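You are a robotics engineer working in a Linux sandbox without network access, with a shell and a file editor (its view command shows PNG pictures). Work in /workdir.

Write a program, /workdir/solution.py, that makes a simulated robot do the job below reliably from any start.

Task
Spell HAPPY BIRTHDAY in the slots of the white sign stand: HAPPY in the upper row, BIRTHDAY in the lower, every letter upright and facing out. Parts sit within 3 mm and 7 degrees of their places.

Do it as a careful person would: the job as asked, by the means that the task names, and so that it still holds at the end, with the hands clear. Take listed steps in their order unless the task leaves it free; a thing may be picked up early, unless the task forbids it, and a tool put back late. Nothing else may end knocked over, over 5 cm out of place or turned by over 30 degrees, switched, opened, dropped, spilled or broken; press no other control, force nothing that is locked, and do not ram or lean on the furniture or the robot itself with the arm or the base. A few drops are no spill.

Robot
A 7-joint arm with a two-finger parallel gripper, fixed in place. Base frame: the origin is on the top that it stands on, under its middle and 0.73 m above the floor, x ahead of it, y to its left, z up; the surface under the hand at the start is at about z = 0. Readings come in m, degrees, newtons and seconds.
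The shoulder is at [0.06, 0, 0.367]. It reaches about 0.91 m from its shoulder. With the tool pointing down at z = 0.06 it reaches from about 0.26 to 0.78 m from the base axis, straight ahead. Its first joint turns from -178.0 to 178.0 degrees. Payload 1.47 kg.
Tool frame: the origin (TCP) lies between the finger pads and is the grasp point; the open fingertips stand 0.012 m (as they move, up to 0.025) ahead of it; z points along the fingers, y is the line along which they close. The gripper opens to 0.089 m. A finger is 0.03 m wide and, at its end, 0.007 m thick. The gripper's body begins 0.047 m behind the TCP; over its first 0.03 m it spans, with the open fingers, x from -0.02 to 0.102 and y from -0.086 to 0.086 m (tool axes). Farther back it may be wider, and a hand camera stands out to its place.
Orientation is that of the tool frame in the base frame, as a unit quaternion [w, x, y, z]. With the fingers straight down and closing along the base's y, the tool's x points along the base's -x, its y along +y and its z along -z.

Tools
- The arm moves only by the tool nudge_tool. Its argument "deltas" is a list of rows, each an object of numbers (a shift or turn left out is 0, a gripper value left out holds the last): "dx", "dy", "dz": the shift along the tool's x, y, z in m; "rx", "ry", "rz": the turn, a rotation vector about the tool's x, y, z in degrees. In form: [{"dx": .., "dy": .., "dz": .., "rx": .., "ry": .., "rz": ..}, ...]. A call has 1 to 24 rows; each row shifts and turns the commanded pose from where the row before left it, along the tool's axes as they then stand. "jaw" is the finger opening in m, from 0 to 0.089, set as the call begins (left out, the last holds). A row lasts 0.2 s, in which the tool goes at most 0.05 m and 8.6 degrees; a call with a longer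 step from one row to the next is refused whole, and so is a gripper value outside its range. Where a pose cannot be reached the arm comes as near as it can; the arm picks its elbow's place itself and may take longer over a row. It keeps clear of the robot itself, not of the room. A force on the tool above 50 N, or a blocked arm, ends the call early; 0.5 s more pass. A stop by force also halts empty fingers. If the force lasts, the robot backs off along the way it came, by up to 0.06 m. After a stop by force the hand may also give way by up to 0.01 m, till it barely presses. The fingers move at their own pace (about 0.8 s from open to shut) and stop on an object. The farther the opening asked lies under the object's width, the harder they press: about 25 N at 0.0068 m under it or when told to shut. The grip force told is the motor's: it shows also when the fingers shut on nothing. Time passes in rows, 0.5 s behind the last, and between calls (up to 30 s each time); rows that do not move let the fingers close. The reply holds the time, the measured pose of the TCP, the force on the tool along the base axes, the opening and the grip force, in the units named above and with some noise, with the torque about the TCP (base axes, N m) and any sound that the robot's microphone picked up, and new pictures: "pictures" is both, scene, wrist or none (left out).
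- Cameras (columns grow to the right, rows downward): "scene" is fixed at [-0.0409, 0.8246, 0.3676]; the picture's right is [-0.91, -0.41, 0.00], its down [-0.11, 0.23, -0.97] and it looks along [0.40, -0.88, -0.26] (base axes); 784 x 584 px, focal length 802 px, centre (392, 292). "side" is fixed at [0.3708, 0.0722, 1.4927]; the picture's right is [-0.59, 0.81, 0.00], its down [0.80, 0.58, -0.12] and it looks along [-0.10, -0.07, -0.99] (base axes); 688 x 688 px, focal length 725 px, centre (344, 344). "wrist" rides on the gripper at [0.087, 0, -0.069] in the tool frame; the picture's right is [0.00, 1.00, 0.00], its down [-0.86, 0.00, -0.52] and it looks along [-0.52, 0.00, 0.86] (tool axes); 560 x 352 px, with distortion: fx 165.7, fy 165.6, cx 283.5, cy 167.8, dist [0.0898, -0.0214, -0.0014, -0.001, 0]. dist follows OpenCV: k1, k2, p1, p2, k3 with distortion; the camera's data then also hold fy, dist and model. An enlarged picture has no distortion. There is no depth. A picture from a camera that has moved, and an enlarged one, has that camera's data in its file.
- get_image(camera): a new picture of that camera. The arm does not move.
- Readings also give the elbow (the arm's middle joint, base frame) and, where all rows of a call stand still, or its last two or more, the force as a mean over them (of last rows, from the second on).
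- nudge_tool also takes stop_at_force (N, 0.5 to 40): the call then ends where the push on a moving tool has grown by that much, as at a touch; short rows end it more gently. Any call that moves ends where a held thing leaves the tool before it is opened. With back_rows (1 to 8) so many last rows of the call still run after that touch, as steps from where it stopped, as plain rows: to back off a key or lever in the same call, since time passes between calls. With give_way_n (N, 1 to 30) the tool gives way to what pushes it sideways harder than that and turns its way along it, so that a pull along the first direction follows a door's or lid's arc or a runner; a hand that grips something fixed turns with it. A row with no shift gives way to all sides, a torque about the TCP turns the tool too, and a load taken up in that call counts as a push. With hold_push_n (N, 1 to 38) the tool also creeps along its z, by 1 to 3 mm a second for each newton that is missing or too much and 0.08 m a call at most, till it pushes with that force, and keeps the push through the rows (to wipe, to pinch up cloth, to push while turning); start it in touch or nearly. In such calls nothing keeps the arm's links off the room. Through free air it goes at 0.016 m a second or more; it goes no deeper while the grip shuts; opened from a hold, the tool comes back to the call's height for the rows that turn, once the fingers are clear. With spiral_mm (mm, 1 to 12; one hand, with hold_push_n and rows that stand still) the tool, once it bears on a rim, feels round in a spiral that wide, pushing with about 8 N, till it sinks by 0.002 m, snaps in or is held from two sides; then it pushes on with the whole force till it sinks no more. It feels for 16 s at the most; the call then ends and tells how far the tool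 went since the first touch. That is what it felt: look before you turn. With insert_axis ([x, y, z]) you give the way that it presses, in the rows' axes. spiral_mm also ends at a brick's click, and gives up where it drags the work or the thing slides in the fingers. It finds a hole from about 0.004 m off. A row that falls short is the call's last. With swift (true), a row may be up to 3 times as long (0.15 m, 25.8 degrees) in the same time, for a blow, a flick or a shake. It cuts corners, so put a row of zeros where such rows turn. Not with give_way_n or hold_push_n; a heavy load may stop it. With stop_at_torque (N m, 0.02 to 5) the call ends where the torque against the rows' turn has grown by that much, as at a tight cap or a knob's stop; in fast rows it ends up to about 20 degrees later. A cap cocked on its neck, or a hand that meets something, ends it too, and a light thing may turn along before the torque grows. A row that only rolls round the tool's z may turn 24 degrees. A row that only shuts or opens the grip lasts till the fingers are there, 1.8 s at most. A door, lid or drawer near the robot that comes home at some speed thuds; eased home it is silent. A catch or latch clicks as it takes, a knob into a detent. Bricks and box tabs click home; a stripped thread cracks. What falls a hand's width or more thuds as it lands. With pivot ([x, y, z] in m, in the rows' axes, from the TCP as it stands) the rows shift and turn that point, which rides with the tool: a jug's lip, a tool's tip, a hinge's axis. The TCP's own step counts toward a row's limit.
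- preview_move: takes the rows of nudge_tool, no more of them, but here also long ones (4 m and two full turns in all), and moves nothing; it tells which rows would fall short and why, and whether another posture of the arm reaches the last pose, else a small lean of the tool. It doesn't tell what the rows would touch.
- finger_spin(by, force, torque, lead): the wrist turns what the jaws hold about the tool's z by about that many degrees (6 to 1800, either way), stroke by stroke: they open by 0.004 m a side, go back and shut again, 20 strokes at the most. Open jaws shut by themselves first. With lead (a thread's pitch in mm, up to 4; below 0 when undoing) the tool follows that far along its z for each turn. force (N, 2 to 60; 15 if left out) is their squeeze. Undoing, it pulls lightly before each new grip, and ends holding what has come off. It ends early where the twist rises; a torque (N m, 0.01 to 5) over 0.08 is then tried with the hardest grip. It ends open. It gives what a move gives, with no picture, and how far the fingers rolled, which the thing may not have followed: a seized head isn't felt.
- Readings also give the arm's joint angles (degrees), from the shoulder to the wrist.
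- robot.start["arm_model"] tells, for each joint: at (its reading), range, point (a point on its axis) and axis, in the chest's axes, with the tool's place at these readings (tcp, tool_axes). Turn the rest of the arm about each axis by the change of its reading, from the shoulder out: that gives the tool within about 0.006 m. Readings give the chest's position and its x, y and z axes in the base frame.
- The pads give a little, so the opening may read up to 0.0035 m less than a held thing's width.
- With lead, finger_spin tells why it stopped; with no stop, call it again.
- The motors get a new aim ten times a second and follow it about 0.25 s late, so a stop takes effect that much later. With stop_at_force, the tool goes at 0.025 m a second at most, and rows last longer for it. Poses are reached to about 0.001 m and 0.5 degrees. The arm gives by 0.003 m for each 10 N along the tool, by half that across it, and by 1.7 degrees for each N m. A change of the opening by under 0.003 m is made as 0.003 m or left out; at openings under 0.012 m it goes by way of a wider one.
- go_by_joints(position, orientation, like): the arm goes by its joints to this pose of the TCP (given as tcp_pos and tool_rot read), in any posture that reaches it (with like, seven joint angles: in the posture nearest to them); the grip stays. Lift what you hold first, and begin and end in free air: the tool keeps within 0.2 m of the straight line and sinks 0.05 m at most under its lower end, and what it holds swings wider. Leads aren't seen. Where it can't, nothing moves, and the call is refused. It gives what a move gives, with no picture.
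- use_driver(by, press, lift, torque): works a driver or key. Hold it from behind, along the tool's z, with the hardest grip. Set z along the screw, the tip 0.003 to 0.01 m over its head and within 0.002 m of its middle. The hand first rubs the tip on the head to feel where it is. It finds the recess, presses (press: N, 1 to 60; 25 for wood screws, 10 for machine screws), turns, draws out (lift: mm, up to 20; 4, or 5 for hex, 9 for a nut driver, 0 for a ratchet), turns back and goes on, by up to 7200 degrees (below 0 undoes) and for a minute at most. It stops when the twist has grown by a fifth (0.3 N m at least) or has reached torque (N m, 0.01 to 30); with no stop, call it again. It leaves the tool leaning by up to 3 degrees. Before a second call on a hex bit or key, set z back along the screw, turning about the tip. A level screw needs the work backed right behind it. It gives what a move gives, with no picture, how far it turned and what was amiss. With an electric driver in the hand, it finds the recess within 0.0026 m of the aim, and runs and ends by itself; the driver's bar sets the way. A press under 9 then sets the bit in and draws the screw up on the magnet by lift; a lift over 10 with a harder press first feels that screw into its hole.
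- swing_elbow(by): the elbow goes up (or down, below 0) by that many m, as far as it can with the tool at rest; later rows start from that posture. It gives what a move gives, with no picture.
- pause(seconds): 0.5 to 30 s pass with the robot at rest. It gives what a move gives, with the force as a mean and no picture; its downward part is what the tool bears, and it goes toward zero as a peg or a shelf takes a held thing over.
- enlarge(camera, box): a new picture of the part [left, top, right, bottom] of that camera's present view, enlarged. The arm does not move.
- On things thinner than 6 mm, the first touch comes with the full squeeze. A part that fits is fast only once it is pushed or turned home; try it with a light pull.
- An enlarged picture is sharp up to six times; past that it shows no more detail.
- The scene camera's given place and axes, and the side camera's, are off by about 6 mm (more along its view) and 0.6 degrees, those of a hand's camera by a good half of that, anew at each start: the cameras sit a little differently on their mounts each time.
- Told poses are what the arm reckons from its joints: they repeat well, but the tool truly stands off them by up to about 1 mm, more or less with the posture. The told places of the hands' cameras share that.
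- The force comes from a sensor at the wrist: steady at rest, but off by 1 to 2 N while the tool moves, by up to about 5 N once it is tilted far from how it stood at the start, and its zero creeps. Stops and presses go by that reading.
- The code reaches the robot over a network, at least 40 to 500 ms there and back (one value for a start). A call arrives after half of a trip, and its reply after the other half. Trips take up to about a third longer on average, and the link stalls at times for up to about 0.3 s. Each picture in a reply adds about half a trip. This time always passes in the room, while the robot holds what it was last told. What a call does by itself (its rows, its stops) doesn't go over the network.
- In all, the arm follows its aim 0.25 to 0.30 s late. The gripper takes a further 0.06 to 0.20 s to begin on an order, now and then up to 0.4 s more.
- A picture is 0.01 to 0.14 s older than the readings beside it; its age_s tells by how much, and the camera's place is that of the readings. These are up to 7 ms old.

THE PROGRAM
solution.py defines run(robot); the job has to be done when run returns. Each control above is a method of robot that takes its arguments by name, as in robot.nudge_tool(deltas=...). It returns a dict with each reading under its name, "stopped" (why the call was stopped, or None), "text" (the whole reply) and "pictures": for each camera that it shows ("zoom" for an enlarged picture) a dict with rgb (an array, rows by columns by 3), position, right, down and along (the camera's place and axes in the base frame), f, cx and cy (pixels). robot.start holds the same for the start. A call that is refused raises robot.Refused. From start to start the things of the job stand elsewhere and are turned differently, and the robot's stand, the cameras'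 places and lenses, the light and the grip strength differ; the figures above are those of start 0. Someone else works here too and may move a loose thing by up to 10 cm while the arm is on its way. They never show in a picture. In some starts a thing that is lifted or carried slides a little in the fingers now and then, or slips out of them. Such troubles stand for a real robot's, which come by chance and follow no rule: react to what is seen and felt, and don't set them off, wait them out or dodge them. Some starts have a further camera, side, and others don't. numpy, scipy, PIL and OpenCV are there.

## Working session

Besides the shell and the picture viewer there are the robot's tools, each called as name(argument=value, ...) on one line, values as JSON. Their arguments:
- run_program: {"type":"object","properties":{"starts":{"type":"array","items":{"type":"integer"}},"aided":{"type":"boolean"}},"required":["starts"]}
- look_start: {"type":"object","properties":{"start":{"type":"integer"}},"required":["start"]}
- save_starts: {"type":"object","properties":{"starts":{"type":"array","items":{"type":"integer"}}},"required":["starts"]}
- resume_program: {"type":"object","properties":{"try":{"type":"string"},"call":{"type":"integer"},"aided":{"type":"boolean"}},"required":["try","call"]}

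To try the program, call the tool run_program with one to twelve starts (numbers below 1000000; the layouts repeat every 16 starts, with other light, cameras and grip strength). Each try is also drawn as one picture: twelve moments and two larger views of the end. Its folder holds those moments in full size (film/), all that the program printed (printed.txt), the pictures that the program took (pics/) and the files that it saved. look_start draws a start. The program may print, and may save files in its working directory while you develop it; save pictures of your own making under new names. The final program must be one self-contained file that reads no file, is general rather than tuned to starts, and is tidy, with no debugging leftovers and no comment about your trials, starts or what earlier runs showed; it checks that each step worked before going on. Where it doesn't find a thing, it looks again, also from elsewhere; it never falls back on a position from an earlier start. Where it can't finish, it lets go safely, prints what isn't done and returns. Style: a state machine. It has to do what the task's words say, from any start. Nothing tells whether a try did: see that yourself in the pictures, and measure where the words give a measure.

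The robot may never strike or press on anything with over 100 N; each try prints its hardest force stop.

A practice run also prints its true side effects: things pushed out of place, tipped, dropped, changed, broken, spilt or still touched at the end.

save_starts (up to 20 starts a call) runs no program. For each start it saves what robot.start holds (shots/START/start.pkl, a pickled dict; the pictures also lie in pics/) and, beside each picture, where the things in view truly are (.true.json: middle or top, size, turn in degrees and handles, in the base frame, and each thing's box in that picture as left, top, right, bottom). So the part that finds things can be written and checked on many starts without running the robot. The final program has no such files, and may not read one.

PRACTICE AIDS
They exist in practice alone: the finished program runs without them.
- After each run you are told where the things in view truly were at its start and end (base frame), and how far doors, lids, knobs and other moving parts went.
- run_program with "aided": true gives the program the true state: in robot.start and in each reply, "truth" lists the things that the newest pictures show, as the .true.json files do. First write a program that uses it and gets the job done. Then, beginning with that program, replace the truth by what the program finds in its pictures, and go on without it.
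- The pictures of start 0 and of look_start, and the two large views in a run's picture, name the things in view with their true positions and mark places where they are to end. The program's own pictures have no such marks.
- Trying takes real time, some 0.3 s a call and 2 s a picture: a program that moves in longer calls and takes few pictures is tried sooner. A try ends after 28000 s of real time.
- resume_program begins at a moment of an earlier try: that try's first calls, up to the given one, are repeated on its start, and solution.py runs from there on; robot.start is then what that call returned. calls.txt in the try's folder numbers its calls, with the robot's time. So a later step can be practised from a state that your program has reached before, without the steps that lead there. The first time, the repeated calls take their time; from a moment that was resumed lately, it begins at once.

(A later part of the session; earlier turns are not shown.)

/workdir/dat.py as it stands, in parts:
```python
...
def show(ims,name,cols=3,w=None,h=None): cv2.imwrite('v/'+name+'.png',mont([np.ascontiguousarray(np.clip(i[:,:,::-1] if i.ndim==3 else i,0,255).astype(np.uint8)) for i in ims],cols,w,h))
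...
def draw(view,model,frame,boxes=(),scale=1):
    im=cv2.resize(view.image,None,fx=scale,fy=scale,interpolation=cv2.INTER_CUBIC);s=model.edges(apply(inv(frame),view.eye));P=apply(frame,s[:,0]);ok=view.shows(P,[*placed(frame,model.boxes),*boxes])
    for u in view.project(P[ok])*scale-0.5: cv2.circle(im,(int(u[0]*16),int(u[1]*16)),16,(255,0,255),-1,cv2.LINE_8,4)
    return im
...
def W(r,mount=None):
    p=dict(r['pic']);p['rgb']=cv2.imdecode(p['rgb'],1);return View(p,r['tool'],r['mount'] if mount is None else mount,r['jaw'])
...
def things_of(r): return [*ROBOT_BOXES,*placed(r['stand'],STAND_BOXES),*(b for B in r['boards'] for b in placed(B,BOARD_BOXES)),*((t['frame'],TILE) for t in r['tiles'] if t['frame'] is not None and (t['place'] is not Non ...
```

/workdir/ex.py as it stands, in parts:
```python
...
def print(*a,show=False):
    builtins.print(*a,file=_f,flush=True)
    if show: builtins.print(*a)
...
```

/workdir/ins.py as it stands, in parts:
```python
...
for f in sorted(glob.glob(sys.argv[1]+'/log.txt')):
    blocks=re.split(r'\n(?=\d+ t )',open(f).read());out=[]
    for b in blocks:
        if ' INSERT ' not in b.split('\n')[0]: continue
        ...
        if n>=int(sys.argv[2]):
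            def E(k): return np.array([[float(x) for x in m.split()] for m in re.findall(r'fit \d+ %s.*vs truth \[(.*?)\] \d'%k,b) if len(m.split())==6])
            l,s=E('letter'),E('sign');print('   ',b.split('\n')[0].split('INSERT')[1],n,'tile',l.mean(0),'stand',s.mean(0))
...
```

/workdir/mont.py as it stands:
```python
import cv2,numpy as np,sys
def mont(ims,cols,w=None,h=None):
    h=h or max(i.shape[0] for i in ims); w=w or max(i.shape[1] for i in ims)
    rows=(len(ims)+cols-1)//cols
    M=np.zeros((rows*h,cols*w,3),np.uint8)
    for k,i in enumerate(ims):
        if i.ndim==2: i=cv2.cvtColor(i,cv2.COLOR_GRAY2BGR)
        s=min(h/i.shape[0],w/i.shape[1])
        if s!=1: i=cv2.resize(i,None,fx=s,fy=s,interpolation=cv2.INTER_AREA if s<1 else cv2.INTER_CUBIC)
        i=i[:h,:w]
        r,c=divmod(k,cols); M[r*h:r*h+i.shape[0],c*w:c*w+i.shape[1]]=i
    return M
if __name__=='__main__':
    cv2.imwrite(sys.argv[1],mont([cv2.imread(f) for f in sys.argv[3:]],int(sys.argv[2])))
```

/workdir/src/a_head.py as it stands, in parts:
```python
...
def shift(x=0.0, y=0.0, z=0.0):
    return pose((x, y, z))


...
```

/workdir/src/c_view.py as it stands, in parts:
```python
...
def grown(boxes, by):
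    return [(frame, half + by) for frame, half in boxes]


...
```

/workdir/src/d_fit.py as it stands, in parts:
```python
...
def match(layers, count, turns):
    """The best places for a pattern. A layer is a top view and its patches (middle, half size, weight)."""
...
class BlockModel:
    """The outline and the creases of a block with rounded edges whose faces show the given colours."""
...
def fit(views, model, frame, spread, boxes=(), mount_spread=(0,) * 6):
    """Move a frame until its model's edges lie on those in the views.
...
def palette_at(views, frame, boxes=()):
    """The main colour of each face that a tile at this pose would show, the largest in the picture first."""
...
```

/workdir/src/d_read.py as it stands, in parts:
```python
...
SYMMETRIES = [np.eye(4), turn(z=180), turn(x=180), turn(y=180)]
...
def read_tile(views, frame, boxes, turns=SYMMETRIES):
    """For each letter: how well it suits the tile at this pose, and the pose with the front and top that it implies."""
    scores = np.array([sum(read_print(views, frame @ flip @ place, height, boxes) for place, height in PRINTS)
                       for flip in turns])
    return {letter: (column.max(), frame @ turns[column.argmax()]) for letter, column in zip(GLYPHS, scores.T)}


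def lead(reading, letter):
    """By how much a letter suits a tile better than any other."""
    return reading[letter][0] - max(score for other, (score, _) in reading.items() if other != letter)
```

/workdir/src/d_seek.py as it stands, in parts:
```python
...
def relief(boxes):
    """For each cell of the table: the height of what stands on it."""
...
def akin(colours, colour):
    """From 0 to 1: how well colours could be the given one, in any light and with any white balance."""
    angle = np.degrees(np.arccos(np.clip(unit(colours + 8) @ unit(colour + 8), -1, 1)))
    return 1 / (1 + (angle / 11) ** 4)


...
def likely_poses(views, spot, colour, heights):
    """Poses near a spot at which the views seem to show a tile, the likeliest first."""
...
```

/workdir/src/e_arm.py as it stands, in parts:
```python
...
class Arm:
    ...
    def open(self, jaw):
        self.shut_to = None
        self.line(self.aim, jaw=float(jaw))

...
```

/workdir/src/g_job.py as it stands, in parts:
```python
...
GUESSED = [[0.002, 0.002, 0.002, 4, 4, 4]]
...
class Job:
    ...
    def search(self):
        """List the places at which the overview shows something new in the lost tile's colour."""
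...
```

run_program(starts=[3,8,12,40,41,43], aided=true)

```text
start 3: the program ran to its end; ended at 4753 s after 2237 calls; force stops 0; side effects: none; picture: runs/026_start3/film.png
truly, at the start (base frame, m): sign stand middle [0.291, -0.173, 0.033], turned -89.0 degrees; letter tile middle [0.265, -0.511, 0.035], turned -90.0 degrees; letter tile middle [0.265, 0.047, 0.035], turned -90.0 degrees; letter tile middle [0.375, 0.233, 0.035], turned 90.0 degrees; letter tile middle [0.375, -0.449, 0.035], turned -90.0 degrees; letter tile middle [0.265, -0.387, 0.035], turned -90.0 degrees; letter tile middle [0.375, -0.573, 0.035], turned -90.0 degrees; letter tile middle [0.265, 0.171, 0.035], turned -90.0 degrees; letter tile middle [0.375, 0.109, 0.035], turned -90.0 degrees; letter tile middle [0.265, 0.233, 0.035], turned 90.0 degrees; letter tile middle [0.375, 0.047, 0.035], turned -90.0 degrees; letter tile middle [0.375, -0.511, 0.035], turned -90.0 degrees; letter tile middle [0.265, -0.573, 0.035], turned -90.0 degrees; letter tile middle [0.375, 0.171, 0.035], turned -90.0 degrees; favour jar lid middle [0.565, -0.1, 0.081], turned 90.0 degrees; favour jar middle [0.565, -0.1, 0.043], turned 90.0 degrees
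truly, at the end (base frame, m): sign stand middle [0.291, -0.173, 0.033], turned -89.0 degrees; letter tile middle [0.467, 0.101, 0.015], turned -176.0 degrees; letter tile middle [0.262, -0.26, 0.038], turned -89.0 degrees; letter tile middle [0.321, -0.207, 0.08], turned -89.0 degrees; letter tile middle [0.32, -0.172, 0.08], turned -89.0 degrees; letter tile middle [0.323, -0.242, 0.08], turned -89.0 degrees; letter tile middle [0.443, 0.18, 0.015], turned -4.0 degrees; letter tile middle [0.258, -0.086, 0.038], turned -87.0 degrees; letter tile middle [0.258, -0.12, 0.038], turned -89.0 degrees; letter tile middle [0.444, 0.069, 0.035], turned 90.0 degrees; letter tile middle [0.26, -0.19, 0.038], turned -89.0 degrees; letter tile middle [0.261, -0.226, 0.038], turned -89.0 degrees; letter tile middle [0.54, 0.23, 0.006], turned -19.0 degrees; letter tile middle [0.263, -0.295, 0.038], turned -89.0 degrees; spare letter middle [0.375, -0.387, 0.035], turned -90.0 degrees; favour jar lid middle [0.565, -0.1, 0.081], turned 90.0 degrees
CARRY: test
282 TEST MOVE stand 3 [36.4 45.6  0.   0.   0.   0.1]
  !! 286 insert 3 Setback the slot of the T is not where it was thought to be [ 0.31 -0.19  0.13]
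INSERT: the slot of the T is not where it was thought to be
CARRY: test
477 TEST MOVE stand 5 [ 86.9 -17.4   0.    0.    0.   10.6]
  !! 481 insert 5 Setback the slot of the D is not where it was thought to be [ 0.26 -0.32  0.13]
INSERT: the slot of the D is not where it was thought to be
582 TEST MOVE board 7 [ -9.2  27.5   0.    0.    0.  -10.2]
CARRY: test
  !! 846 pick 0 Blocked the fingers cannot get down to the tile [0.43 0.2  0.06]
PICK: the fingers cannot get down to the tile
  !! 880 pick 0 Blocked the fingers cannot get down to the tile [0.43 0.2  0.06]
PICK: the fingers cannot get down to the tile
  !! 922 pick 0 Blocked the fingers cannot get down to the tile [0.46 0.22 0.07]
PICK: the fingers cannot get down to the tile
CARRY: test
  !! 1553 put_down 9 Dropped the tile has slipped out of the fingers [0.44 0.23 0.1 ]
PUT_DOWN: the tile has slipped out of the fingers
  !! 1637 pick 9 Blocked the fingers cannot get down to the tile [0.45 0.2  0.06]
PICK: the fingers cannot get down to the tile
1638 TEST MOVE board 10 [29.9 11.   0.   0.   0.  14.8]
Not done: the B, letter 1 of BIRTHDAY, is not known to be in its slot.
Not done: the T, letter 4 of BIRTHDAY, is not known to be in its slot.
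Not done: the H, letter 1 of HAPPY, is not known to be in its slot.
Not done: the A, letter 2 of HAPPY, is not known to be in its slot.
end 2237 4752.5 9 [1, 1, 9, 9, 1, 1, 9, 9]

start 8: the program ran to its end; ended at 4509 s after 2286 calls; force stops 0; side effects: sign tile3 on the floor; picture: runs/026_start8/film.png
truly, at the start (base frame, m): sign stand middle [0.214, 0.275, 0.033], turned -93.0 degrees; letter tile middle [0.295, -0.068, 0.035], turned -91.0 degrees; letter tile middle [0.29, 0.506, 0.035], turned -89.0 degrees; letter tile middle [0.395, 0.694, 0.035], turned 91.0 degrees; letter tile middle [0.406, -0.008, 0.035], turned -91.0 degrees; letter tile middle [0.298, 0.056, 0.035], turned -91.0 degrees; letter tile middle [0.404, -0.132, 0.035], turned -91.0 degrees; letter tile middle [0.286, 0.63, 0.035], turned -89.0 degrees; letter tile middle [0.398, 0.57, 0.035], turned -89.0 degrees; letter tile middle [0.285, 0.692, 0.035], turned 91.0 degrees; letter tile middle [0.399, 0.508, 0.035], turned -89.0 degrees; letter tile middle [0.405, -0.07, 0.035], turned -91.0 degrees; letter tile middle [0.294, -0.13, 0.035], turned -91.0 degrees; letter tile middle [0.396, 0.632, 0.035], turned -89.0 degrees; favour jar lid middle [0.565, 0.35, 0.081], turned 90.0 degrees; favour jar middle [0.565, 0.35, 0.043], turned 90.0 degrees
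truly, at the end (base frame, m): sign stand middle [0.214, 0.275, 0.033], turned -93.0 degrees; letter tile middle [0.247, 0.344, 0.08], turned -93.0 degrees; letter tile middle [0.179, 0.189, 0.038], turned -93.0 degrees; letter tile middle [0.242, 0.239, 0.08], turned -93.0 degrees; letter tile middle [-0.082, -0.773, -0.724], turned -108.0 degrees; letter tile middle [0.716, -0.111, -0.204], turned -99.0 degrees; letter tile middle [0.189, 0.399, 0.038], turned -93.0 degrees; letter tile middle [0.187, 0.364, 0.038], turned -94.0 degrees; letter tile middle [0.186, 0.329, 0.038], turned -93.0 degrees; letter tile middle [0.184, 0.294, 0.038], turned -94.0 degrees; letter tile middle [0.182, 0.259, 0.038], turned -93.0 degrees; letter tile middle [0.127, 0.212, 0.006], turned 67.0 degrees; letter tile middle [0.472, -0.113, 0.087], turned 84.0 degrees; letter tile middle [0.47, -0.112, 0.035], turned -92.0 degrees; spare letter middle [0.287, 0.567, 0.035], turned -88.0 degrees; spare letter middle [0.297, -0.006, 0.035], turned -91.0 degrees
63 TEST MOVE board 1 [-14.2 -31.6   0.    0.    0.    1.7]
153 TEST MOVE board 3 [ -3.4 -57.2   0.    0.    0.   -5.7]
234 TEST MOVE stand 4 [-63.   72.6   0.    0.    0.    6.8]
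  !! 238 insert 4 Setback the slot of the H is not where it was thought to be [0.26 0.31 0.13]
INSERT: the slot of the H is not where it was thought to be
CARRY: test
  !! 375 pick 5 Setback the D was not gripped [0.12 0.24 0.04]
PICK: the D was not gripped
CARRY: test
  !! 918 make_room 5 Setback there is no room to grip the D [ 0.47 -0.1   0.19]
MAKE_ROOM: there is no room to grip the D
1098 TEST MOVE stand 9 [-19.4   0.1   0.    0.    0.  -13.5]
  !! 1102 insert 9 Setback the slot of the A is not where it was thought to be [0.25 0.32 0.18]
INSERT: the slot of the A is not where it was thought to be
CARRY: test
  !! 1701 put_down 10 Blocked the way down is blocked [ 0.47 -0.09  0.12]
PUT_DOWN: the way down is blocked
  !! 1708 put_down 10 Blocked the way down is blocked [ 0.46 -0.13  0.12]
PUT_DOWN: the way down is blocked
  !! 1713 put_down 10 Blocked the way down is blocked [ 0.47 -0.13  0.12]
PUT_DOWN: the way down is blocked
  !! 1718 put_down 10 Blocked the way down is blocked [ 0.49 -0.14  0.11]
PUT_DOWN: the way down is blocked
  !! 1726 put_down 10 Blocked the way down is blocked [ 0.49 -0.08  0.11]
PUT_DOWN: the way down is blocked
CARRY: test
  !! 1817 put_down 12 Dropped the tile has slipped out of the fingers [ 0.47 -0.09  0.09]
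PUT_DOWN: the tile has slipped out of the fingers
  !! 1947 put_down 10 Dropped the tile has slipped out of the fingers [ 0.47 -0.09  0.09]
PUT_DOWN: the tile has slipped out of the fingers
Not done: the D, letter 6 of BIRTHDAY, is not known to be in its slot.
Not done: the Y, letter 8 of BIRTHDAY, is not known to be in its slot.
Not done: the A, letter 2 of HAPPY, is not known to be in its slot.
Not done: the P, letter 3 of HAPPY, is not known to be in its slot.
Not done: the Y, letter 5 of HAPPY, is not known to be in its slot.
end 2286 4508.3 8 [10, 9, 9, 9, 1, 9, 1, 2]

start 12: the program ran to its end; ended at 3079 s after 1646 calls; force stops 0; side effects: none; picture: runs/026_start12/film.png
truly, at the start (base frame, m): sign stand middle [0.272, -0.223, 0.033], turned -95.0 degrees; letter tile middle [0.222, -0.568, 0.035], turned -91.0 degrees; letter tile middle [0.245, -0.006, 0.035], turned -89.0 degrees; letter tile middle [0.351, 0.182, 0.035], turned 91.0 degrees; letter tile middle [0.333, -0.507, 0.035], turned -91.0 degrees; letter tile middle [0.224, -0.444, 0.035], turned -91.0 degrees; letter tile middle [0.331, -0.631, 0.035], turned -91.0 degrees; letter tile middle [0.243, 0.118, 0.035], turned -89.0 degrees; letter tile middle [0.354, 0.058, 0.035], turned -89.0 degrees; letter tile middle [0.242, 0.18, 0.035], turned 91.0 degrees; letter tile middle [0.355, -0.004, 0.035], turned -89.0 degrees; letter tile middle [0.332, -0.569, 0.035], turned -91.0 degrees; letter tile middle [0.221, -0.63, 0.035], turned -91.0 degrees; letter tile middle [0.353, 0.12, 0.035], turned -89.0 degrees; favour jar lid middle [0.515, -0.15, 0.081], turned 90.0 degrees; spare letter middle [0.334, -0.445, 0.035], turned -91.0 degrees
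truly, at the end (base frame, m): sign stand middle [0.272, -0.223, 0.033], turned -95.0 degrees; letter tile middle [0.239, -0.238, 0.038], turned -95.0 degrees; letter tile middle [0.233, -0.308, 0.038], turned -95.0 degrees; letter tile middle [0.452, -0.114, 0.026], turned -37.0 degrees; letter tile middle [0.302, -0.226, 0.08], turned -95.0 degrees; letter tile middle [0.295, -0.295, 0.08], turned -95.0 degrees; letter tile middle [0.252, -0.099, 0.038], turned -95.0 degrees; letter tile middle [0.249, -0.133, 0.038], turned -95.0 degrees; letter tile middle [0.246, -0.169, 0.038], turned -95.0 degrees; letter tile middle [0.243, -0.203, 0.038], turned -95.0 degrees; letter tile middle [0.308, -0.156, 0.08], turned -95.0 degrees; letter tile middle [0.236, -0.273, 0.038], turned -95.0 degrees; letter tile middle [0.305, -0.191, 0.08], turned -95.0 degrees; letter tile middle [0.23, -0.342, 0.038], turned -95.0 degrees; spare letter middle [0.334, -0.445, 0.035], turned -91.0 degrees; spare letter middle [0.223, -0.506, 0.035], turned -91.0 degrees
CARRY: test
291 TEST MOVE stand 6 [ 6.3 78.   0.   0.   0.   0.3]
  !! 300 insert 6 Setback the slot of the A is not where it was thought to be [ 0.31 -0.32  0.13]
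INSERT: the slot of the A is not where it was thought to be
367 TEST MOVE board 7 [-27.   36.8   0.    0.    0.   -0.2]
CARRY: test
622 TEST MOVE stand 8 [ 4.  43.5  0.   0.   0.  18.2]
  !! 626 insert 8 Setback the slot of the H is not where it was thought to be [ 0.33 -0.16  0.18]
INSERT: the slot of the H is not where it was thought to be
710 TEST MOVE board 10 [27.4  2.6  0.   0.   0.  18.5]
CARRY: test
CARRY: test
Not done: the P, letter 4 of HAPPY, is not known to be in its slot.
end 1646 3079.3 12 [1, 1, 2, 1, 2, 9, 1]

start 40: the program ran to its end; ended at 1609 s after 800 calls; force stops 0; side effects: none; picture: runs/026_start40/film.png
truly, at the start (base frame, m): sign stand middle [0.214, 0.275, 0.033], turned -93.0 degrees; letter tile middle [0.295, -0.068, 0.035], turned -91.0 degrees; letter tile middle [0.29, 0.506, 0.035], turned -89.0 degrees; letter tile middle [0.395, 0.694, 0.035], turned 91.0 degrees; letter tile middle [0.406, -0.008, 0.035], turned -91.0 degrees; letter tile middle [0.298, 0.056, 0.035], turned -91.0 degrees; letter tile middle [0.404, -0.132, 0.035], turned -91.0 degrees; letter tile middle [0.286, 0.63, 0.035], turned -89.0 degrees; letter tile middle [0.398, 0.57, 0.035], turned -89.0 degrees; letter tile middle [0.285, 0.692, 0.035], turned 91.0 degrees; letter tile middle [0.399, 0.508, 0.035], turned -89.0 degrees; letter tile middle [0.405, -0.07, 0.035], turned -91.0 degrees; letter tile middle [0.294, -0.13, 0.035], turned -91.0 degrees; letter tile middle [0.396, 0.632, 0.035], turned -89.0 degrees; favour jar lid middle [0.565, 0.35, 0.081], turned 90.0 degrees; favour jar middle [0.565, 0.35, 0.043], turned 90.0 degrees
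truly, at the end (base frame, m): sign stand middle [0.214, 0.275, 0.033], turned -93.0 degrees; letter tile middle [0.247, 0.344, 0.08], turned -92.0 degrees; letter tile middle [0.246, 0.309, 0.08], turned -93.0 degrees; letter tile middle [0.242, 0.239, 0.08], turned -93.0 degrees; letter tile middle [0.244, 0.274, 0.08], turned -93.0 degrees; letter tile middle [0.241, 0.204, 0.08], turned -93.0 degrees; letter tile middle [0.189, 0.399, 0.038], turned -93.0 degrees; letter tile middle [0.187, 0.364, 0.038], turned -93.0 degrees; letter tile middle [0.186, 0.329, 0.038], turned -93.0 degrees; letter tile middle [0.184, 0.295, 0.038], turned -92.0 degrees; letter tile middle [0.182, 0.259, 0.038], turned -92.0 degrees; letter tile middle [0.18, 0.224, 0.038], turned -93.0 degrees; letter tile middle [0.179, 0.189, 0.038], turned -92.0 degrees; letter tile middle [0.178, 0.154, 0.038], turned -92.0 degrees; spare letter middle [0.288, -0.006, 0.036], turned -91.0 degrees; spare letter middle [0.288, 0.568, 0.035], turned -89.0 degrees
62 TEST MOVE board 1 [-14.9 -31.2   0.    0.    0.    1.7]
164 TEST MOVE board 3 [ -5.4 -57.    0.    0.    0.   -5.7]
CARRY: test
341 TEST MOVE stand 4 [-61.6  73.8   0.    0.    0.    6.8]
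CARRY: test
CARRY: test
629 TEST MOVE stand 9 [-19.4   0.5   0.    0.    0.  -13.5]
CARRY: test
end 800 1608.6 13 [1, 1, 1, 2, 2]

start 41: the program ran to its end; ended at 3226 s after 1549 calls; force stops 0; side effects: none; picture: runs/026_start41/film.png
truly, at the start (base frame, m): sign stand middle [0.378, -0.25, 0.033], turned 9.0 degrees; letter tile middle [0.265, -0.511, 0.035], turned -90.0 degrees; letter tile middle [0.301, 0.058, 0.035], turned -93.0 degrees; letter tile middle [0.421, 0.238, 0.035], turned 87.0 degrees; letter tile middle [0.375, -0.449, 0.035], turned -90.0 degrees; letter tile middle [0.265, -0.387, 0.035], turned -90.0 degrees; letter tile middle [0.375, -0.573, 0.035], turned -90.0 degrees; letter tile middle [0.308, 0.182, 0.035], turned -93.0 degrees; letter tile middle [0.414, 0.114, 0.035], turned -93.0 degrees; letter tile middle [0.311, 0.244, 0.035], turned 87.0 degrees; letter tile middle [0.411, 0.052, 0.035], turned -93.0 degrees; letter tile middle [0.375, -0.511, 0.035], turned -90.0 degrees; letter tile middle [0.265, -0.573, 0.035], turned -90.0 degrees; letter tile middle [0.417, 0.176, 0.035], turned -93.0 degrees; spare letter middle [0.375, -0.387, 0.035], turned -90.0 degrees; favour jar lid middle [0.565, -0.1, 0.081], turned 90.0 degrees
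truly, at the end (base frame, m): sign stand middle [0.378, -0.25, 0.033], turned 9.0 degrees; letter tile middle [0.304, -0.232, 0.08], turned 10.0 degrees; letter tile middle [0.339, -0.227, 0.08], turned 10.0 degrees; letter tile middle [0.505, -0.033, 0.006], turned -73.0 degrees; letter tile middle [0.373, -0.221, 0.08], turned 9.0 degrees; letter tile middle [0.442, -0.209, 0.08], turned 10.0 degrees; letter tile middle [0.262, -0.301, 0.038], turned 10.0 degrees; letter tile middle [0.297, -0.295, 0.038], turned 9.0 degrees; letter tile middle [0.331, -0.29, 0.038], turned 10.0 degrees; letter tile middle [0.366, -0.284, 0.038], turned 10.0 degrees; letter tile middle [0.401, -0.278, 0.038], turned 10.0 degrees; letter tile middle [0.435, -0.273, 0.038], turned 10.0 degrees; letter tile middle [0.47, -0.267, 0.038], turned 9.0 degrees; letter tile middle [0.504, -0.261, 0.038], turned 10.0 degrees; spare letter middle [0.375, -0.387, 0.035], turned -90.0 degrees; spare letter middle [0.265, -0.449, 0.035], turned -90.0 degrees
CARRY: test
138 TEST MOVE stand 1 [ 73.6 -52.8   0.    0.    0.    9.4]
  !! 142 insert 1 Setback the slot of the I is not where it was thought to be [ 0.39 -0.35  0.13]
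INSERT: the slot of the I is not where it was thought to be
CARRY: test
409 TEST MOVE board 4 [84.7 22.   0.   0.   0.  16.3]
CARRY: test
553 TEST MOVE stand 5 [ 9.2 33.2  0.   0.   0.   2.8]
  !! 557 insert 5 Setback the slot of the D is not where it was thought to be [ 0.44 -0.24  0.13]
INSERT: the slot of the D is not where it was thought to be
CARRY: test
  !! 744 carry 8 Dropped the tile has slipped out of the fingers [ 0.4  -0.14  0.19]
CARRY: the tile has slipped out of the fingers
801 TEST MOVE board 9 [49.7 -5.1  0.   0.   0.  12.1]
  !! 894 carry 11 Dropped the tile has slipped out of the fingers [ 0.44 -0.15  0.19]
CARRY: the tile has slipped out of the fingers
Not done: the P, letter 4 of HAPPY, is not known to be in its slot.
end 1549 3225.8 12 [2, 9, 1, 1, 1, 1, 1, 2]

start 43: the program ran to its end; ended at 1528 s after 786 calls; force stops 0; side effects: none; picture: runs/026_start43/film.png
truly, at the start (base frame, m): sign stand middle [0.214, 0.279, 0.033], turned -86.0 degrees; letter tile middle [0.306, -0.062, 0.035], turned -91.0 degrees; letter tile middle [0.265, 0.497, 0.035], turned -90.0 degrees; letter tile middle [0.375, 0.683, 0.035], turned 90.0 degrees; letter tile middle [0.417, -0.002, 0.035], turned -91.0 degrees; letter tile middle [0.309, 0.062, 0.035], turned -91.0 degrees; letter tile middle [0.415, -0.126, 0.035], turned -91.0 degrees; letter tile middle [0.265, 0.621, 0.035], turned -90.0 degrees; letter tile middle [0.375, 0.559, 0.035], turned -90.0 degrees; letter tile middle [0.265, 0.683, 0.035], turned 90.0 degrees; letter tile middle [0.375, 0.497, 0.035], turned -90.0 degrees; letter tile middle [0.416, -0.064, 0.035], turned -91.0 degrees; letter tile middle [0.305, -0.124, 0.035], turned -91.0 degrees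; letter tile middle [0.375, 0.621, 0.035], turned -90.0 degrees; spare letter middle [0.265, 0.559, 0.035], turned -90.0 degrees; favour jar lid middle [0.565, 0.35, 0.081], turned 90.0 degrees
truly, at the end (base frame, m): sign stand middle [0.214, 0.279, 0.033], turned -86.0 degrees; letter tile middle [0.239, 0.351, 0.08], turned -86.0 degrees; letter tile middle [0.189, 0.189, 0.038], turned -86.0 degrees; letter tile middle [0.247, 0.246, 0.08], turned -86.0 degrees; letter tile middle [0.244, 0.281, 0.08], turned -85.0 degrees; letter tile middle [0.249, 0.211, 0.08], turned -86.0 degrees; letter tile middle [0.175, 0.399, 0.038], turned -86.0 degrees; letter tile middle [0.177, 0.363, 0.038], turned -86.0 degrees; letter tile middle [0.179, 0.33, 0.038], turned -86.0 degrees; letter tile middle [0.182, 0.295, 0.038], turned -86.0 degrees; letter tile middle [0.184, 0.259, 0.038], turned -86.0 degrees; letter tile middle [0.187, 0.224, 0.038], turned -86.0 degrees; letter tile middle [0.241, 0.316, 0.08], turned -86.0 degrees; letter tile middle [0.193, 0.154, 0.038], turned -86.0 degrees; spare letter middle [0.265, 0.559, 0.035], turned -90.0 degrees; spare letter middle [0.312, 0.0, 0.035], turned -92.0 degrees
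108 TEST MOVE stand 3 [36.5 86.   0.   0.   0.  -1. ]
CARRY: test
CARRY: test
448 TEST MOVE board 9 [23.5 59.8  0.   0.   0.   4.5]
516 TEST MOVE board 10 [55.3 51.7  0.   0.   0.  19.4]
CARRY: test
690 TEST MOVE stand 12 [ 5.8 16.   0.   0.   0.  14.6]
CARRY: test
end 786 1528.1 13 [1, 1, 2, 1, 1, 1]
```

```bash
cd /workdir; cat > lv.py <<'E'
"""python3 lv.py run from_call to_call [v]: compact view of a dev log"""
import re,sys
t=open('runs/%s/log.txt'%sys.argv[1]).read();lo,hi=int(sys.argv[2]),int(sys.argv[3]);v=len(sys.argv)>4
t=re.sub(r'stopped in row (\d+): .*? \[',r'row \1 [',t)
for b in re.split(r'\n(?=\d+ t )',t):
    L=b.split('\n');h=L[0].split()
    if not h[0].isdigit() or not lo<=int(h[0])<=hi or (h[3]=='CHOOSE' and len(L)==1): continue
    if v: print('\n'.join(re.sub(r' +',' ',l)[:130] for l in L));continue
    out=[]
    for l in L[1:]:
        m=re.match(r'\s+fit (\d+) (\w+) (\d+) sup ([\d.]+).*vs truth ?(.*)',l)
        if m and m[2]=='letter':
            e=re.search(r'\[(.*?)\]',m[5]);e=e and max(abs(float(x)) for x in e[1].split()[:3])
            ln=re.search(r'lean \S+',m[5]);out.append('%s:%s/%s%s'%(m[1],m[4],e,'L'+ln[0][5:] if ln else ''))
        elif '!!' in l or 'TEST' in l: out.append(re.sub(r' +',' ',l)[:100])
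    print(h[0],h[3][:7],h[4],' '.join(out[:7]))
E
python3 lv.py 026_start41 800 1560 | cut -c1-170
```

```text
801 CHOOSE 8 801 TEST MOVE board 9 [49.7 -5.1 0. 0. 0. 12.1]
801 PICK 9 282:0.17/24.1 282:0.21/21.1
805 SEARCH 9 
835 EXAMINE 9 299:0.86/0.2 301:0.75/0.4
847 PICK 9 302:1.00/0.5
853 CARRY 9 
855 INSERT 9 303:1.00/0.6 305:1.00/0.9
867 CHECK 9 307:1.00/1.5
869 PICK 10 308:1.00/1.2
875 CARRY 10 
877 INSERT 10 309:1.00/0.7
884 CHECK 10 311:1.00/1.6
886 PICK 11 312:0.91/1.1
893 CARRY 11  !! 894 carry 11 Dropped the tile has slipped out of the fingers [ 0.44 -0.15 0.19]
894 BACK_OF 11 
894 SEARCH 11 
922 EXAMINE 11 329:0.60/0.4L90/90 331:0.53/0.2L90/90
934 EXAMINE 11 335:0.55/0.8L90/90 337:0.53/0.9L89/90
946 EXAMINE 11 341:0.20/19.5
954 EXAMINE 11 345:0.25/174.7L103/90
962 EXAMINE 11 349:0.25/70.6L87/90
970 EXAMINE 11 
970 SEARCH 11 
998 EXAMINE 11 366:0.60/0.3L90/90 368:0.55/0.3L90/90
1010 EXAMINE 11 372:0.57/0.5L90/90 374:0.48/0.5L90/90
1022 EXAMINE 11 378:0.44/44.6
1030 EXAMINE 11 382:0.25/177.5L103/90
1038 EXAMINE 11 386:0.53/1.0L90/90 388:0.48/0.8L90/90
1050 EXAMINE 11 
1050 SEARCH 11 
1078 EXAMINE 11 405:0.62/0.4L89/90 407:0.56/0.4L89/90
1090 EXAMINE 11 411:0.56/0.6L89/90 413:0.52/0.5L89/90
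1102 EXAMINE 11 417:0.38/36.8
1110 EXAMINE 11 421:0.25/180.8L18/90
1118 EXAMINE 11 425:0.66/0.8L91/90 427:0.56/0.7L90/90
1130 EXAMINE 11 
1130 SEARCH 11 
1159 EXAMINE 11 444:0.59/0.4L90/90 446:0.51/0.3L90/90
1171 EXAMINE 11 450:0.59/0.7L90/90 452:0.44/0.6L89/90
1183 EXAMINE 11 456:0.32/40.8
1191 EXAMINE 11 460:0.19/75.3L26/90
1199 EXAMINE 11 464:0.21/24.9L39/90
1207 EXAMINE 11 
1207 SEARCH 11 
1236 EXAMINE 11 481:0.59/0.2L90/90 483:0.51/0.3L90/90
1248 EXAMINE 11 487:0.57/0.6L90/90 489:0.50/0.9L89/90
1260 EXAMINE 11 493:0.19/87.3L37/90
1268 EXAMINE 11 497:0.18/24.6L43/90
1276 EXAMINE 11 501:0.64/1.1L90/90 503:0.50/0.9L90/90
1288 EXAMINE 11 
1288 SEARCH 11 
1316 EXAMINE 11 520:0.60/0.4L91/90 522:0.50/0.5L90/90
1328 EXAMINE 11 526:0.57/0.6L90/90 528:0.51/0.4L89/90
1340 EXAMINE 11 532:0.43/46.0
1348 EXAMINE 11 536:0.14/77.5L22/90
1356 EXAMINE 11 540:0.25/70.7L88/90
1364 EXAMINE 11 
1364 SEARCH 11 
1392 EXAMINE 11 557:0.55/0.2L90/90 559:0.48/0.4L89/90
1404 EXAMINE 11 563:0.57/0.6L90/90 565:0.50/0.5L89/90
1416 EXAMINE 11 569:0.20/18.6
1424 EXAMINE 11 573:0.29/177.9L111/90
1432 EXAMINE 11 577:0.63/0.9L90/90 579:0.52/0.6L89/90
1444 EXAMINE 11 
1444 SEARCH 11 
1472 EXAMINE 11 596:0.60/0.5L90/90 598:0.54/0.3L90/90
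1484 EXAMINE 11 602:0.54/0.6L90/90 604:0.48/0.5L90/90
1496 EXAMINE 11 608:0.11/35.5
1504 EXAMINE 11 612:0.34/176.8L112/90
1512 EXAMINE 11 616:0.64/1.0L90/90 618:0.52/0.9L89/90
1524 EXAMINE 11 
1524 PICK 12 619:0.94/0.6
1530 CARRY 12 
1532 INSERT 12 620:1.00/1.4
1539 CHECK 12 622:0.91/1.7
1541 INSPECT 12 626:0.91/0.1 626:0.91/0.2 626:0.94/1.9 626:0.94/0.7 626:0.93/0.5 626:0.96/0.3 626:0.98/0.9
1549 FINISH 12 
```

```bash
cd /workdir && cat src/d_read.py; cat > /tmp/t50.py <<'E'
from dat import *
log=L('runs/026_start41')
rs=log[326:332];vs=[W(r) for r in rs];r=rs[0]
tile=[t for t in r['tiles'] if t['place']==11][0];col=tile['palette'][0]
boxes=grown(things_of(r),.0003)
T=[t for t in rs[0]['truth'] if t['centre'][2]<.01 and 'letter tile' in t['name']][0];print(T,col)
heights=relief(things_of(r)[3:])
F=likely_poses(vs[:4],shift(*T['centre']),col,heights)[0]
model=BlockModel([col,*palette_at(vs,F,boxes)[:3]])
F,sup,_=fit(vs,model,F,GUESSED[0],boxes);print(sup,F)
rd=read_tile(vs,F,boxes,SYMMETRIES);print({k:round(v[0],2) for k,v in rd.items()},lead(rd,'P'))
print([(c.round(),akin(c,col).round(2)) for c in palette_at(vs,F,boxes)])
show([draw(v,model,F,boxes) for v in vs],'m',cols=3,w=560,h=350)
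E
python3 - < /tmp/t50.py
```

```text
# ---------------------------------------------------------------- reading letters

# The strokes of the capitals, as runs of points "xy" on a grid from 0 to 8, y down.
STROKES = {
    "A": "08 20, 88 60, 36 56, 40 41", "B": "00 08, 00 60 81 83 64 04, 08 68 87 85 64 04",
    "C": "82 81 60 20 01 07 28 68 87", "D": "00 08, 00 60 81 87 68 08", "E": "10 18, 10 70, 18 78, 14 74",
    "F": "10 18, 10 70, 14 74", "G": "81 60 20 01 07 28 88 85 75", "H": "00 08, 80 88, 04 84", "I": "40 48",
    "J": "80 87 68 28 07 06", "K": "00 08, 80 34 88", "L": "10 18, 18 78", "M": "00 08, 80 88, 10 48 70",
    "N": "00 08, 80 88, 00 88", "O": "40 20 01 07 28 68 87 81 60 40", "P": "00 08, 00 60 81 83 64 04",
    "Q": "89 58 87 81 60 20 01 07 28 58", "R": "00 08, 00 60 81 83 64 04, 04 64 85 88",
    "S": "81 60 20 01 02 86 87 68 28 07", "T": "10 70, 40 48", "U": "00 07 28 68 87 80", "V": "00 48, 80 48",
    "W": "00 28, 28 40, 40 68, 68 80", "X": "00 88, 80 08", "Y": "00 45 48, 80 45 48", "Z": "00 80, 80 08, 08 88"}
# The grid's steps across and down, and the width of the strokes, for the letters that differ from the rest.
BUILDS = {"A": (6.8, 16.5, 26), "M": (9.7, 13.5, 26), "W": (9.7, 13.5, 24), "T": (6.4, 16, 30)}
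USUAL_BUILD = (5.8, 16, 29)
# Where a tile bears its letter: a frame with x to the right, y down and z into the face, and the letter's height.
PRINTS = [(shift(0, -TILE[1], 0.0055) @ turn(x=-90), 0.030), (shift(z=TILE[2]) @ turn(x=180), 0.0095)]
# The turns that leave a tile's shape as it was.
SYMMETRIES = [np.eye(4), turn(z=180), turn(x=180), turn(y=180)]
GLYPH_HEIGHT = 40


def details(ink):
    """A picture of ink without its finest grain and its broad shading."""
    return cv2.GaussianBlur(ink, (0, 0), 0.5) - 0.85 * cv2.GaussianBlur(ink, (0, 0), 2.5)


def glyph(letter, stretch):
    """A bold, narrow capital with a small margin."""
    across, down, pen = BUILDS.get(letter, USUAL_BUILD)
    runs = [(np.array([[int(digit) for digit in point] for point in run.split()]) - 4) * [across, down * stretch]
            + [55.5, 91.5] for run in STROKES[letter].split(",")]
    top, bottom = np.rint(91.5 + np.array([-1, 1]) * (4 * down * stretch + pen / 2)).astype(int)
    left, right = np.rint(np.percentile(np.concatenate(runs)[:, 0], (0, 100)) + [-pen / 2, pen / 2]).astype(int)
    ink, box = np.zeros((2, 184, 112), np.float32)
    for run in runs:
        run[[0, -1]] += 10 * unit(run[[0, -1]] - run[[1, -2]])
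        cv2.polylines(ink, [np.rint(run).astype(np.int32)], False, 1, pen)
    box[top:bottom + 1, left:right + 1] = 1
    return details(cv2.GaussianBlur(cv2.resize(ink * box, None, fx=0.25, fy=0.25, interpolation=cv2.INTER_AREA),
                                    (0, 0), 0.7))


GLYPHS = {letter: [glyph(letter, stretch) for stretch in (0.95, 1, 1.05)] for letter in STROKES}


def peak(values):
    """The highest value on or between the cells."""
    return cv2.resize(values, None, fx=5, fy=5, interpolation=cv2.INTER_LANCZOS4).max()


def read_print(views, frame, height, boxes):
    """For each letter, how strongly the sharpest view speaks for (above 0) or against it being at this place."""
    down, across = np.meshgrid(np.arange(-27.5, 28), np.arange(-17.5, 18), indexing="ij")
    points = apply(frame, np.stack([across, down, 0 * down], -1) * height / GLYPH_HEIGHT)
    best, sharpness = None, 0
    for view in views:
        eye = apply(inv(frame), view.eye)
        facing = -unit(eye)[2]
        pixels = view.focal * height * facing / np.linalg.norm(eye)
        if facing > 0.3 and pixels > sharpness and view.shows(points[7:-7:3, 6:-6:3], boxes).mean() > 0.9:
            best, sharpness = view, pixels
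    if best is None:
        return np.zeros(len(GLYPHS))
    patch = best.colours(points)
    ground = np.median(np.concatenate([patch[8:-8, 1:5], patch[8:-8, -5:-1]], 1), axis=(0, 1))
    ink = np.linalg.norm(patch - ground, axis=-1).astype(np.float32)
    inked = min(ink[8:-8, 7:-7].std() / (6 + 0.06 * np.linalg.norm(ground)), 1)
    ink = details(ink)
    alike = np.array([max(peak(cv2.matchTemplate(ink, shape, cv2.TM_CCOEFF_NORMED)) for shape in shapes)
                      for shapes in GLYPHS.values()])
    return (alike * inked - 0.5) * min(sharpness / 40, 1)


def read_tile(views, frame, boxes, turns=SYMMETRIES):
    """For each letter: how well it suits the tile at this pose, and the pose with the front and top that it implies."""
    scores = np.array([sum(read_print(views, frame @ flip @ place, height, boxes) for place, height in PRINTS)
                       for flip in turns])
    return {letter: (column.max(), frame @ turns[column.argmax()]) for letter, column in zip(GLYPHS, scores.T)}


def lead(reading, letter):
    """By how much a letter suits a tile better than any other."""
    return reading[letter][0] - max(score for other, (score, _) in reading.items() if other != letter)
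{'name': 'letter tile', 'centre': [0.505, -0.033, 0.006], 'size': [0.028, 0.012, 0.052], 'yaw': -73.0, 'tilt': 90, 'foot_top_z': [0.0, 0.012]} [158.13 119.21  29.04]
0.5277777777777778 [[-0.31 -0.01  0.95  0.5 ]
 [ 0.95  0.    0.31 -0.03]
 [-0.01  1.    0.    0.01]
 [ 0.    0.    0.    1.  ]]
{'A': np.float64(-0.26), 'B': np.float64(-0.26), 'C': np.float64(-0.26), 'D': np.float64(-0.26), 'E': np.float64(-0.25), 'F': np.float64(-0.26), 'G': np.float64(-0.25), 'H': np.float64(-0.26), 'I': np.float64(-0.26), 'J': np.float64(-0.26), 'K': np.float64(-0.26), 'L': np.float64(-0.25), 'M': np.float64(-0.25), 'N': np.float64(-0.26), 'O': np.float64(-0.26), 'P': np.float64(-0.26), 'Q': np.float64(-0.26), 'R': np.float64(-0.26), 'S': np.float64(-0.26), 'T': np.float64(-0.26), 'U': np.float64(-0.26), 'V': np.float64(-0.27), 'W': np.float64(-0.25), 'X': np.float64(-0.26), 'Y': np.float64(-0.26), 'Z': np.float64(-0.24)} -0.018528882763290594
[(array([116.,  89.,  58.], dtype=float32), np.float32(0.36)), (array([246., 209.,  72.], dtype=float32), np.float32(0.97)), (array([158., 122.,  81.], dtype=float32), np.float32(0.35)), (array([223., 187.,  59.], dtype=float32), np.float32(0.99)), (array([235., 197.,  62.], dtype=float32), np.float32(0.99)), (array([174., 143.,  44.], dtype=float32), np.float32(0.99)), (array([117.,  91.,  30.], dtype=float32), np.float32(0.99)), (array([81., 59., 36.], dtype=float32), np.float32(0.46)), (array([131.,  97.,  25.], dtype=float32), np.float32(1.0)), (array([ 58., 130., 120.], dtype=float32), np.float32(0.01)), (array([119.,  88.,  25.], dtype=float32), np.float32(1.0)), (array([122.,  91.,  58.], dtype=float32), np.float32(0.42))]
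```

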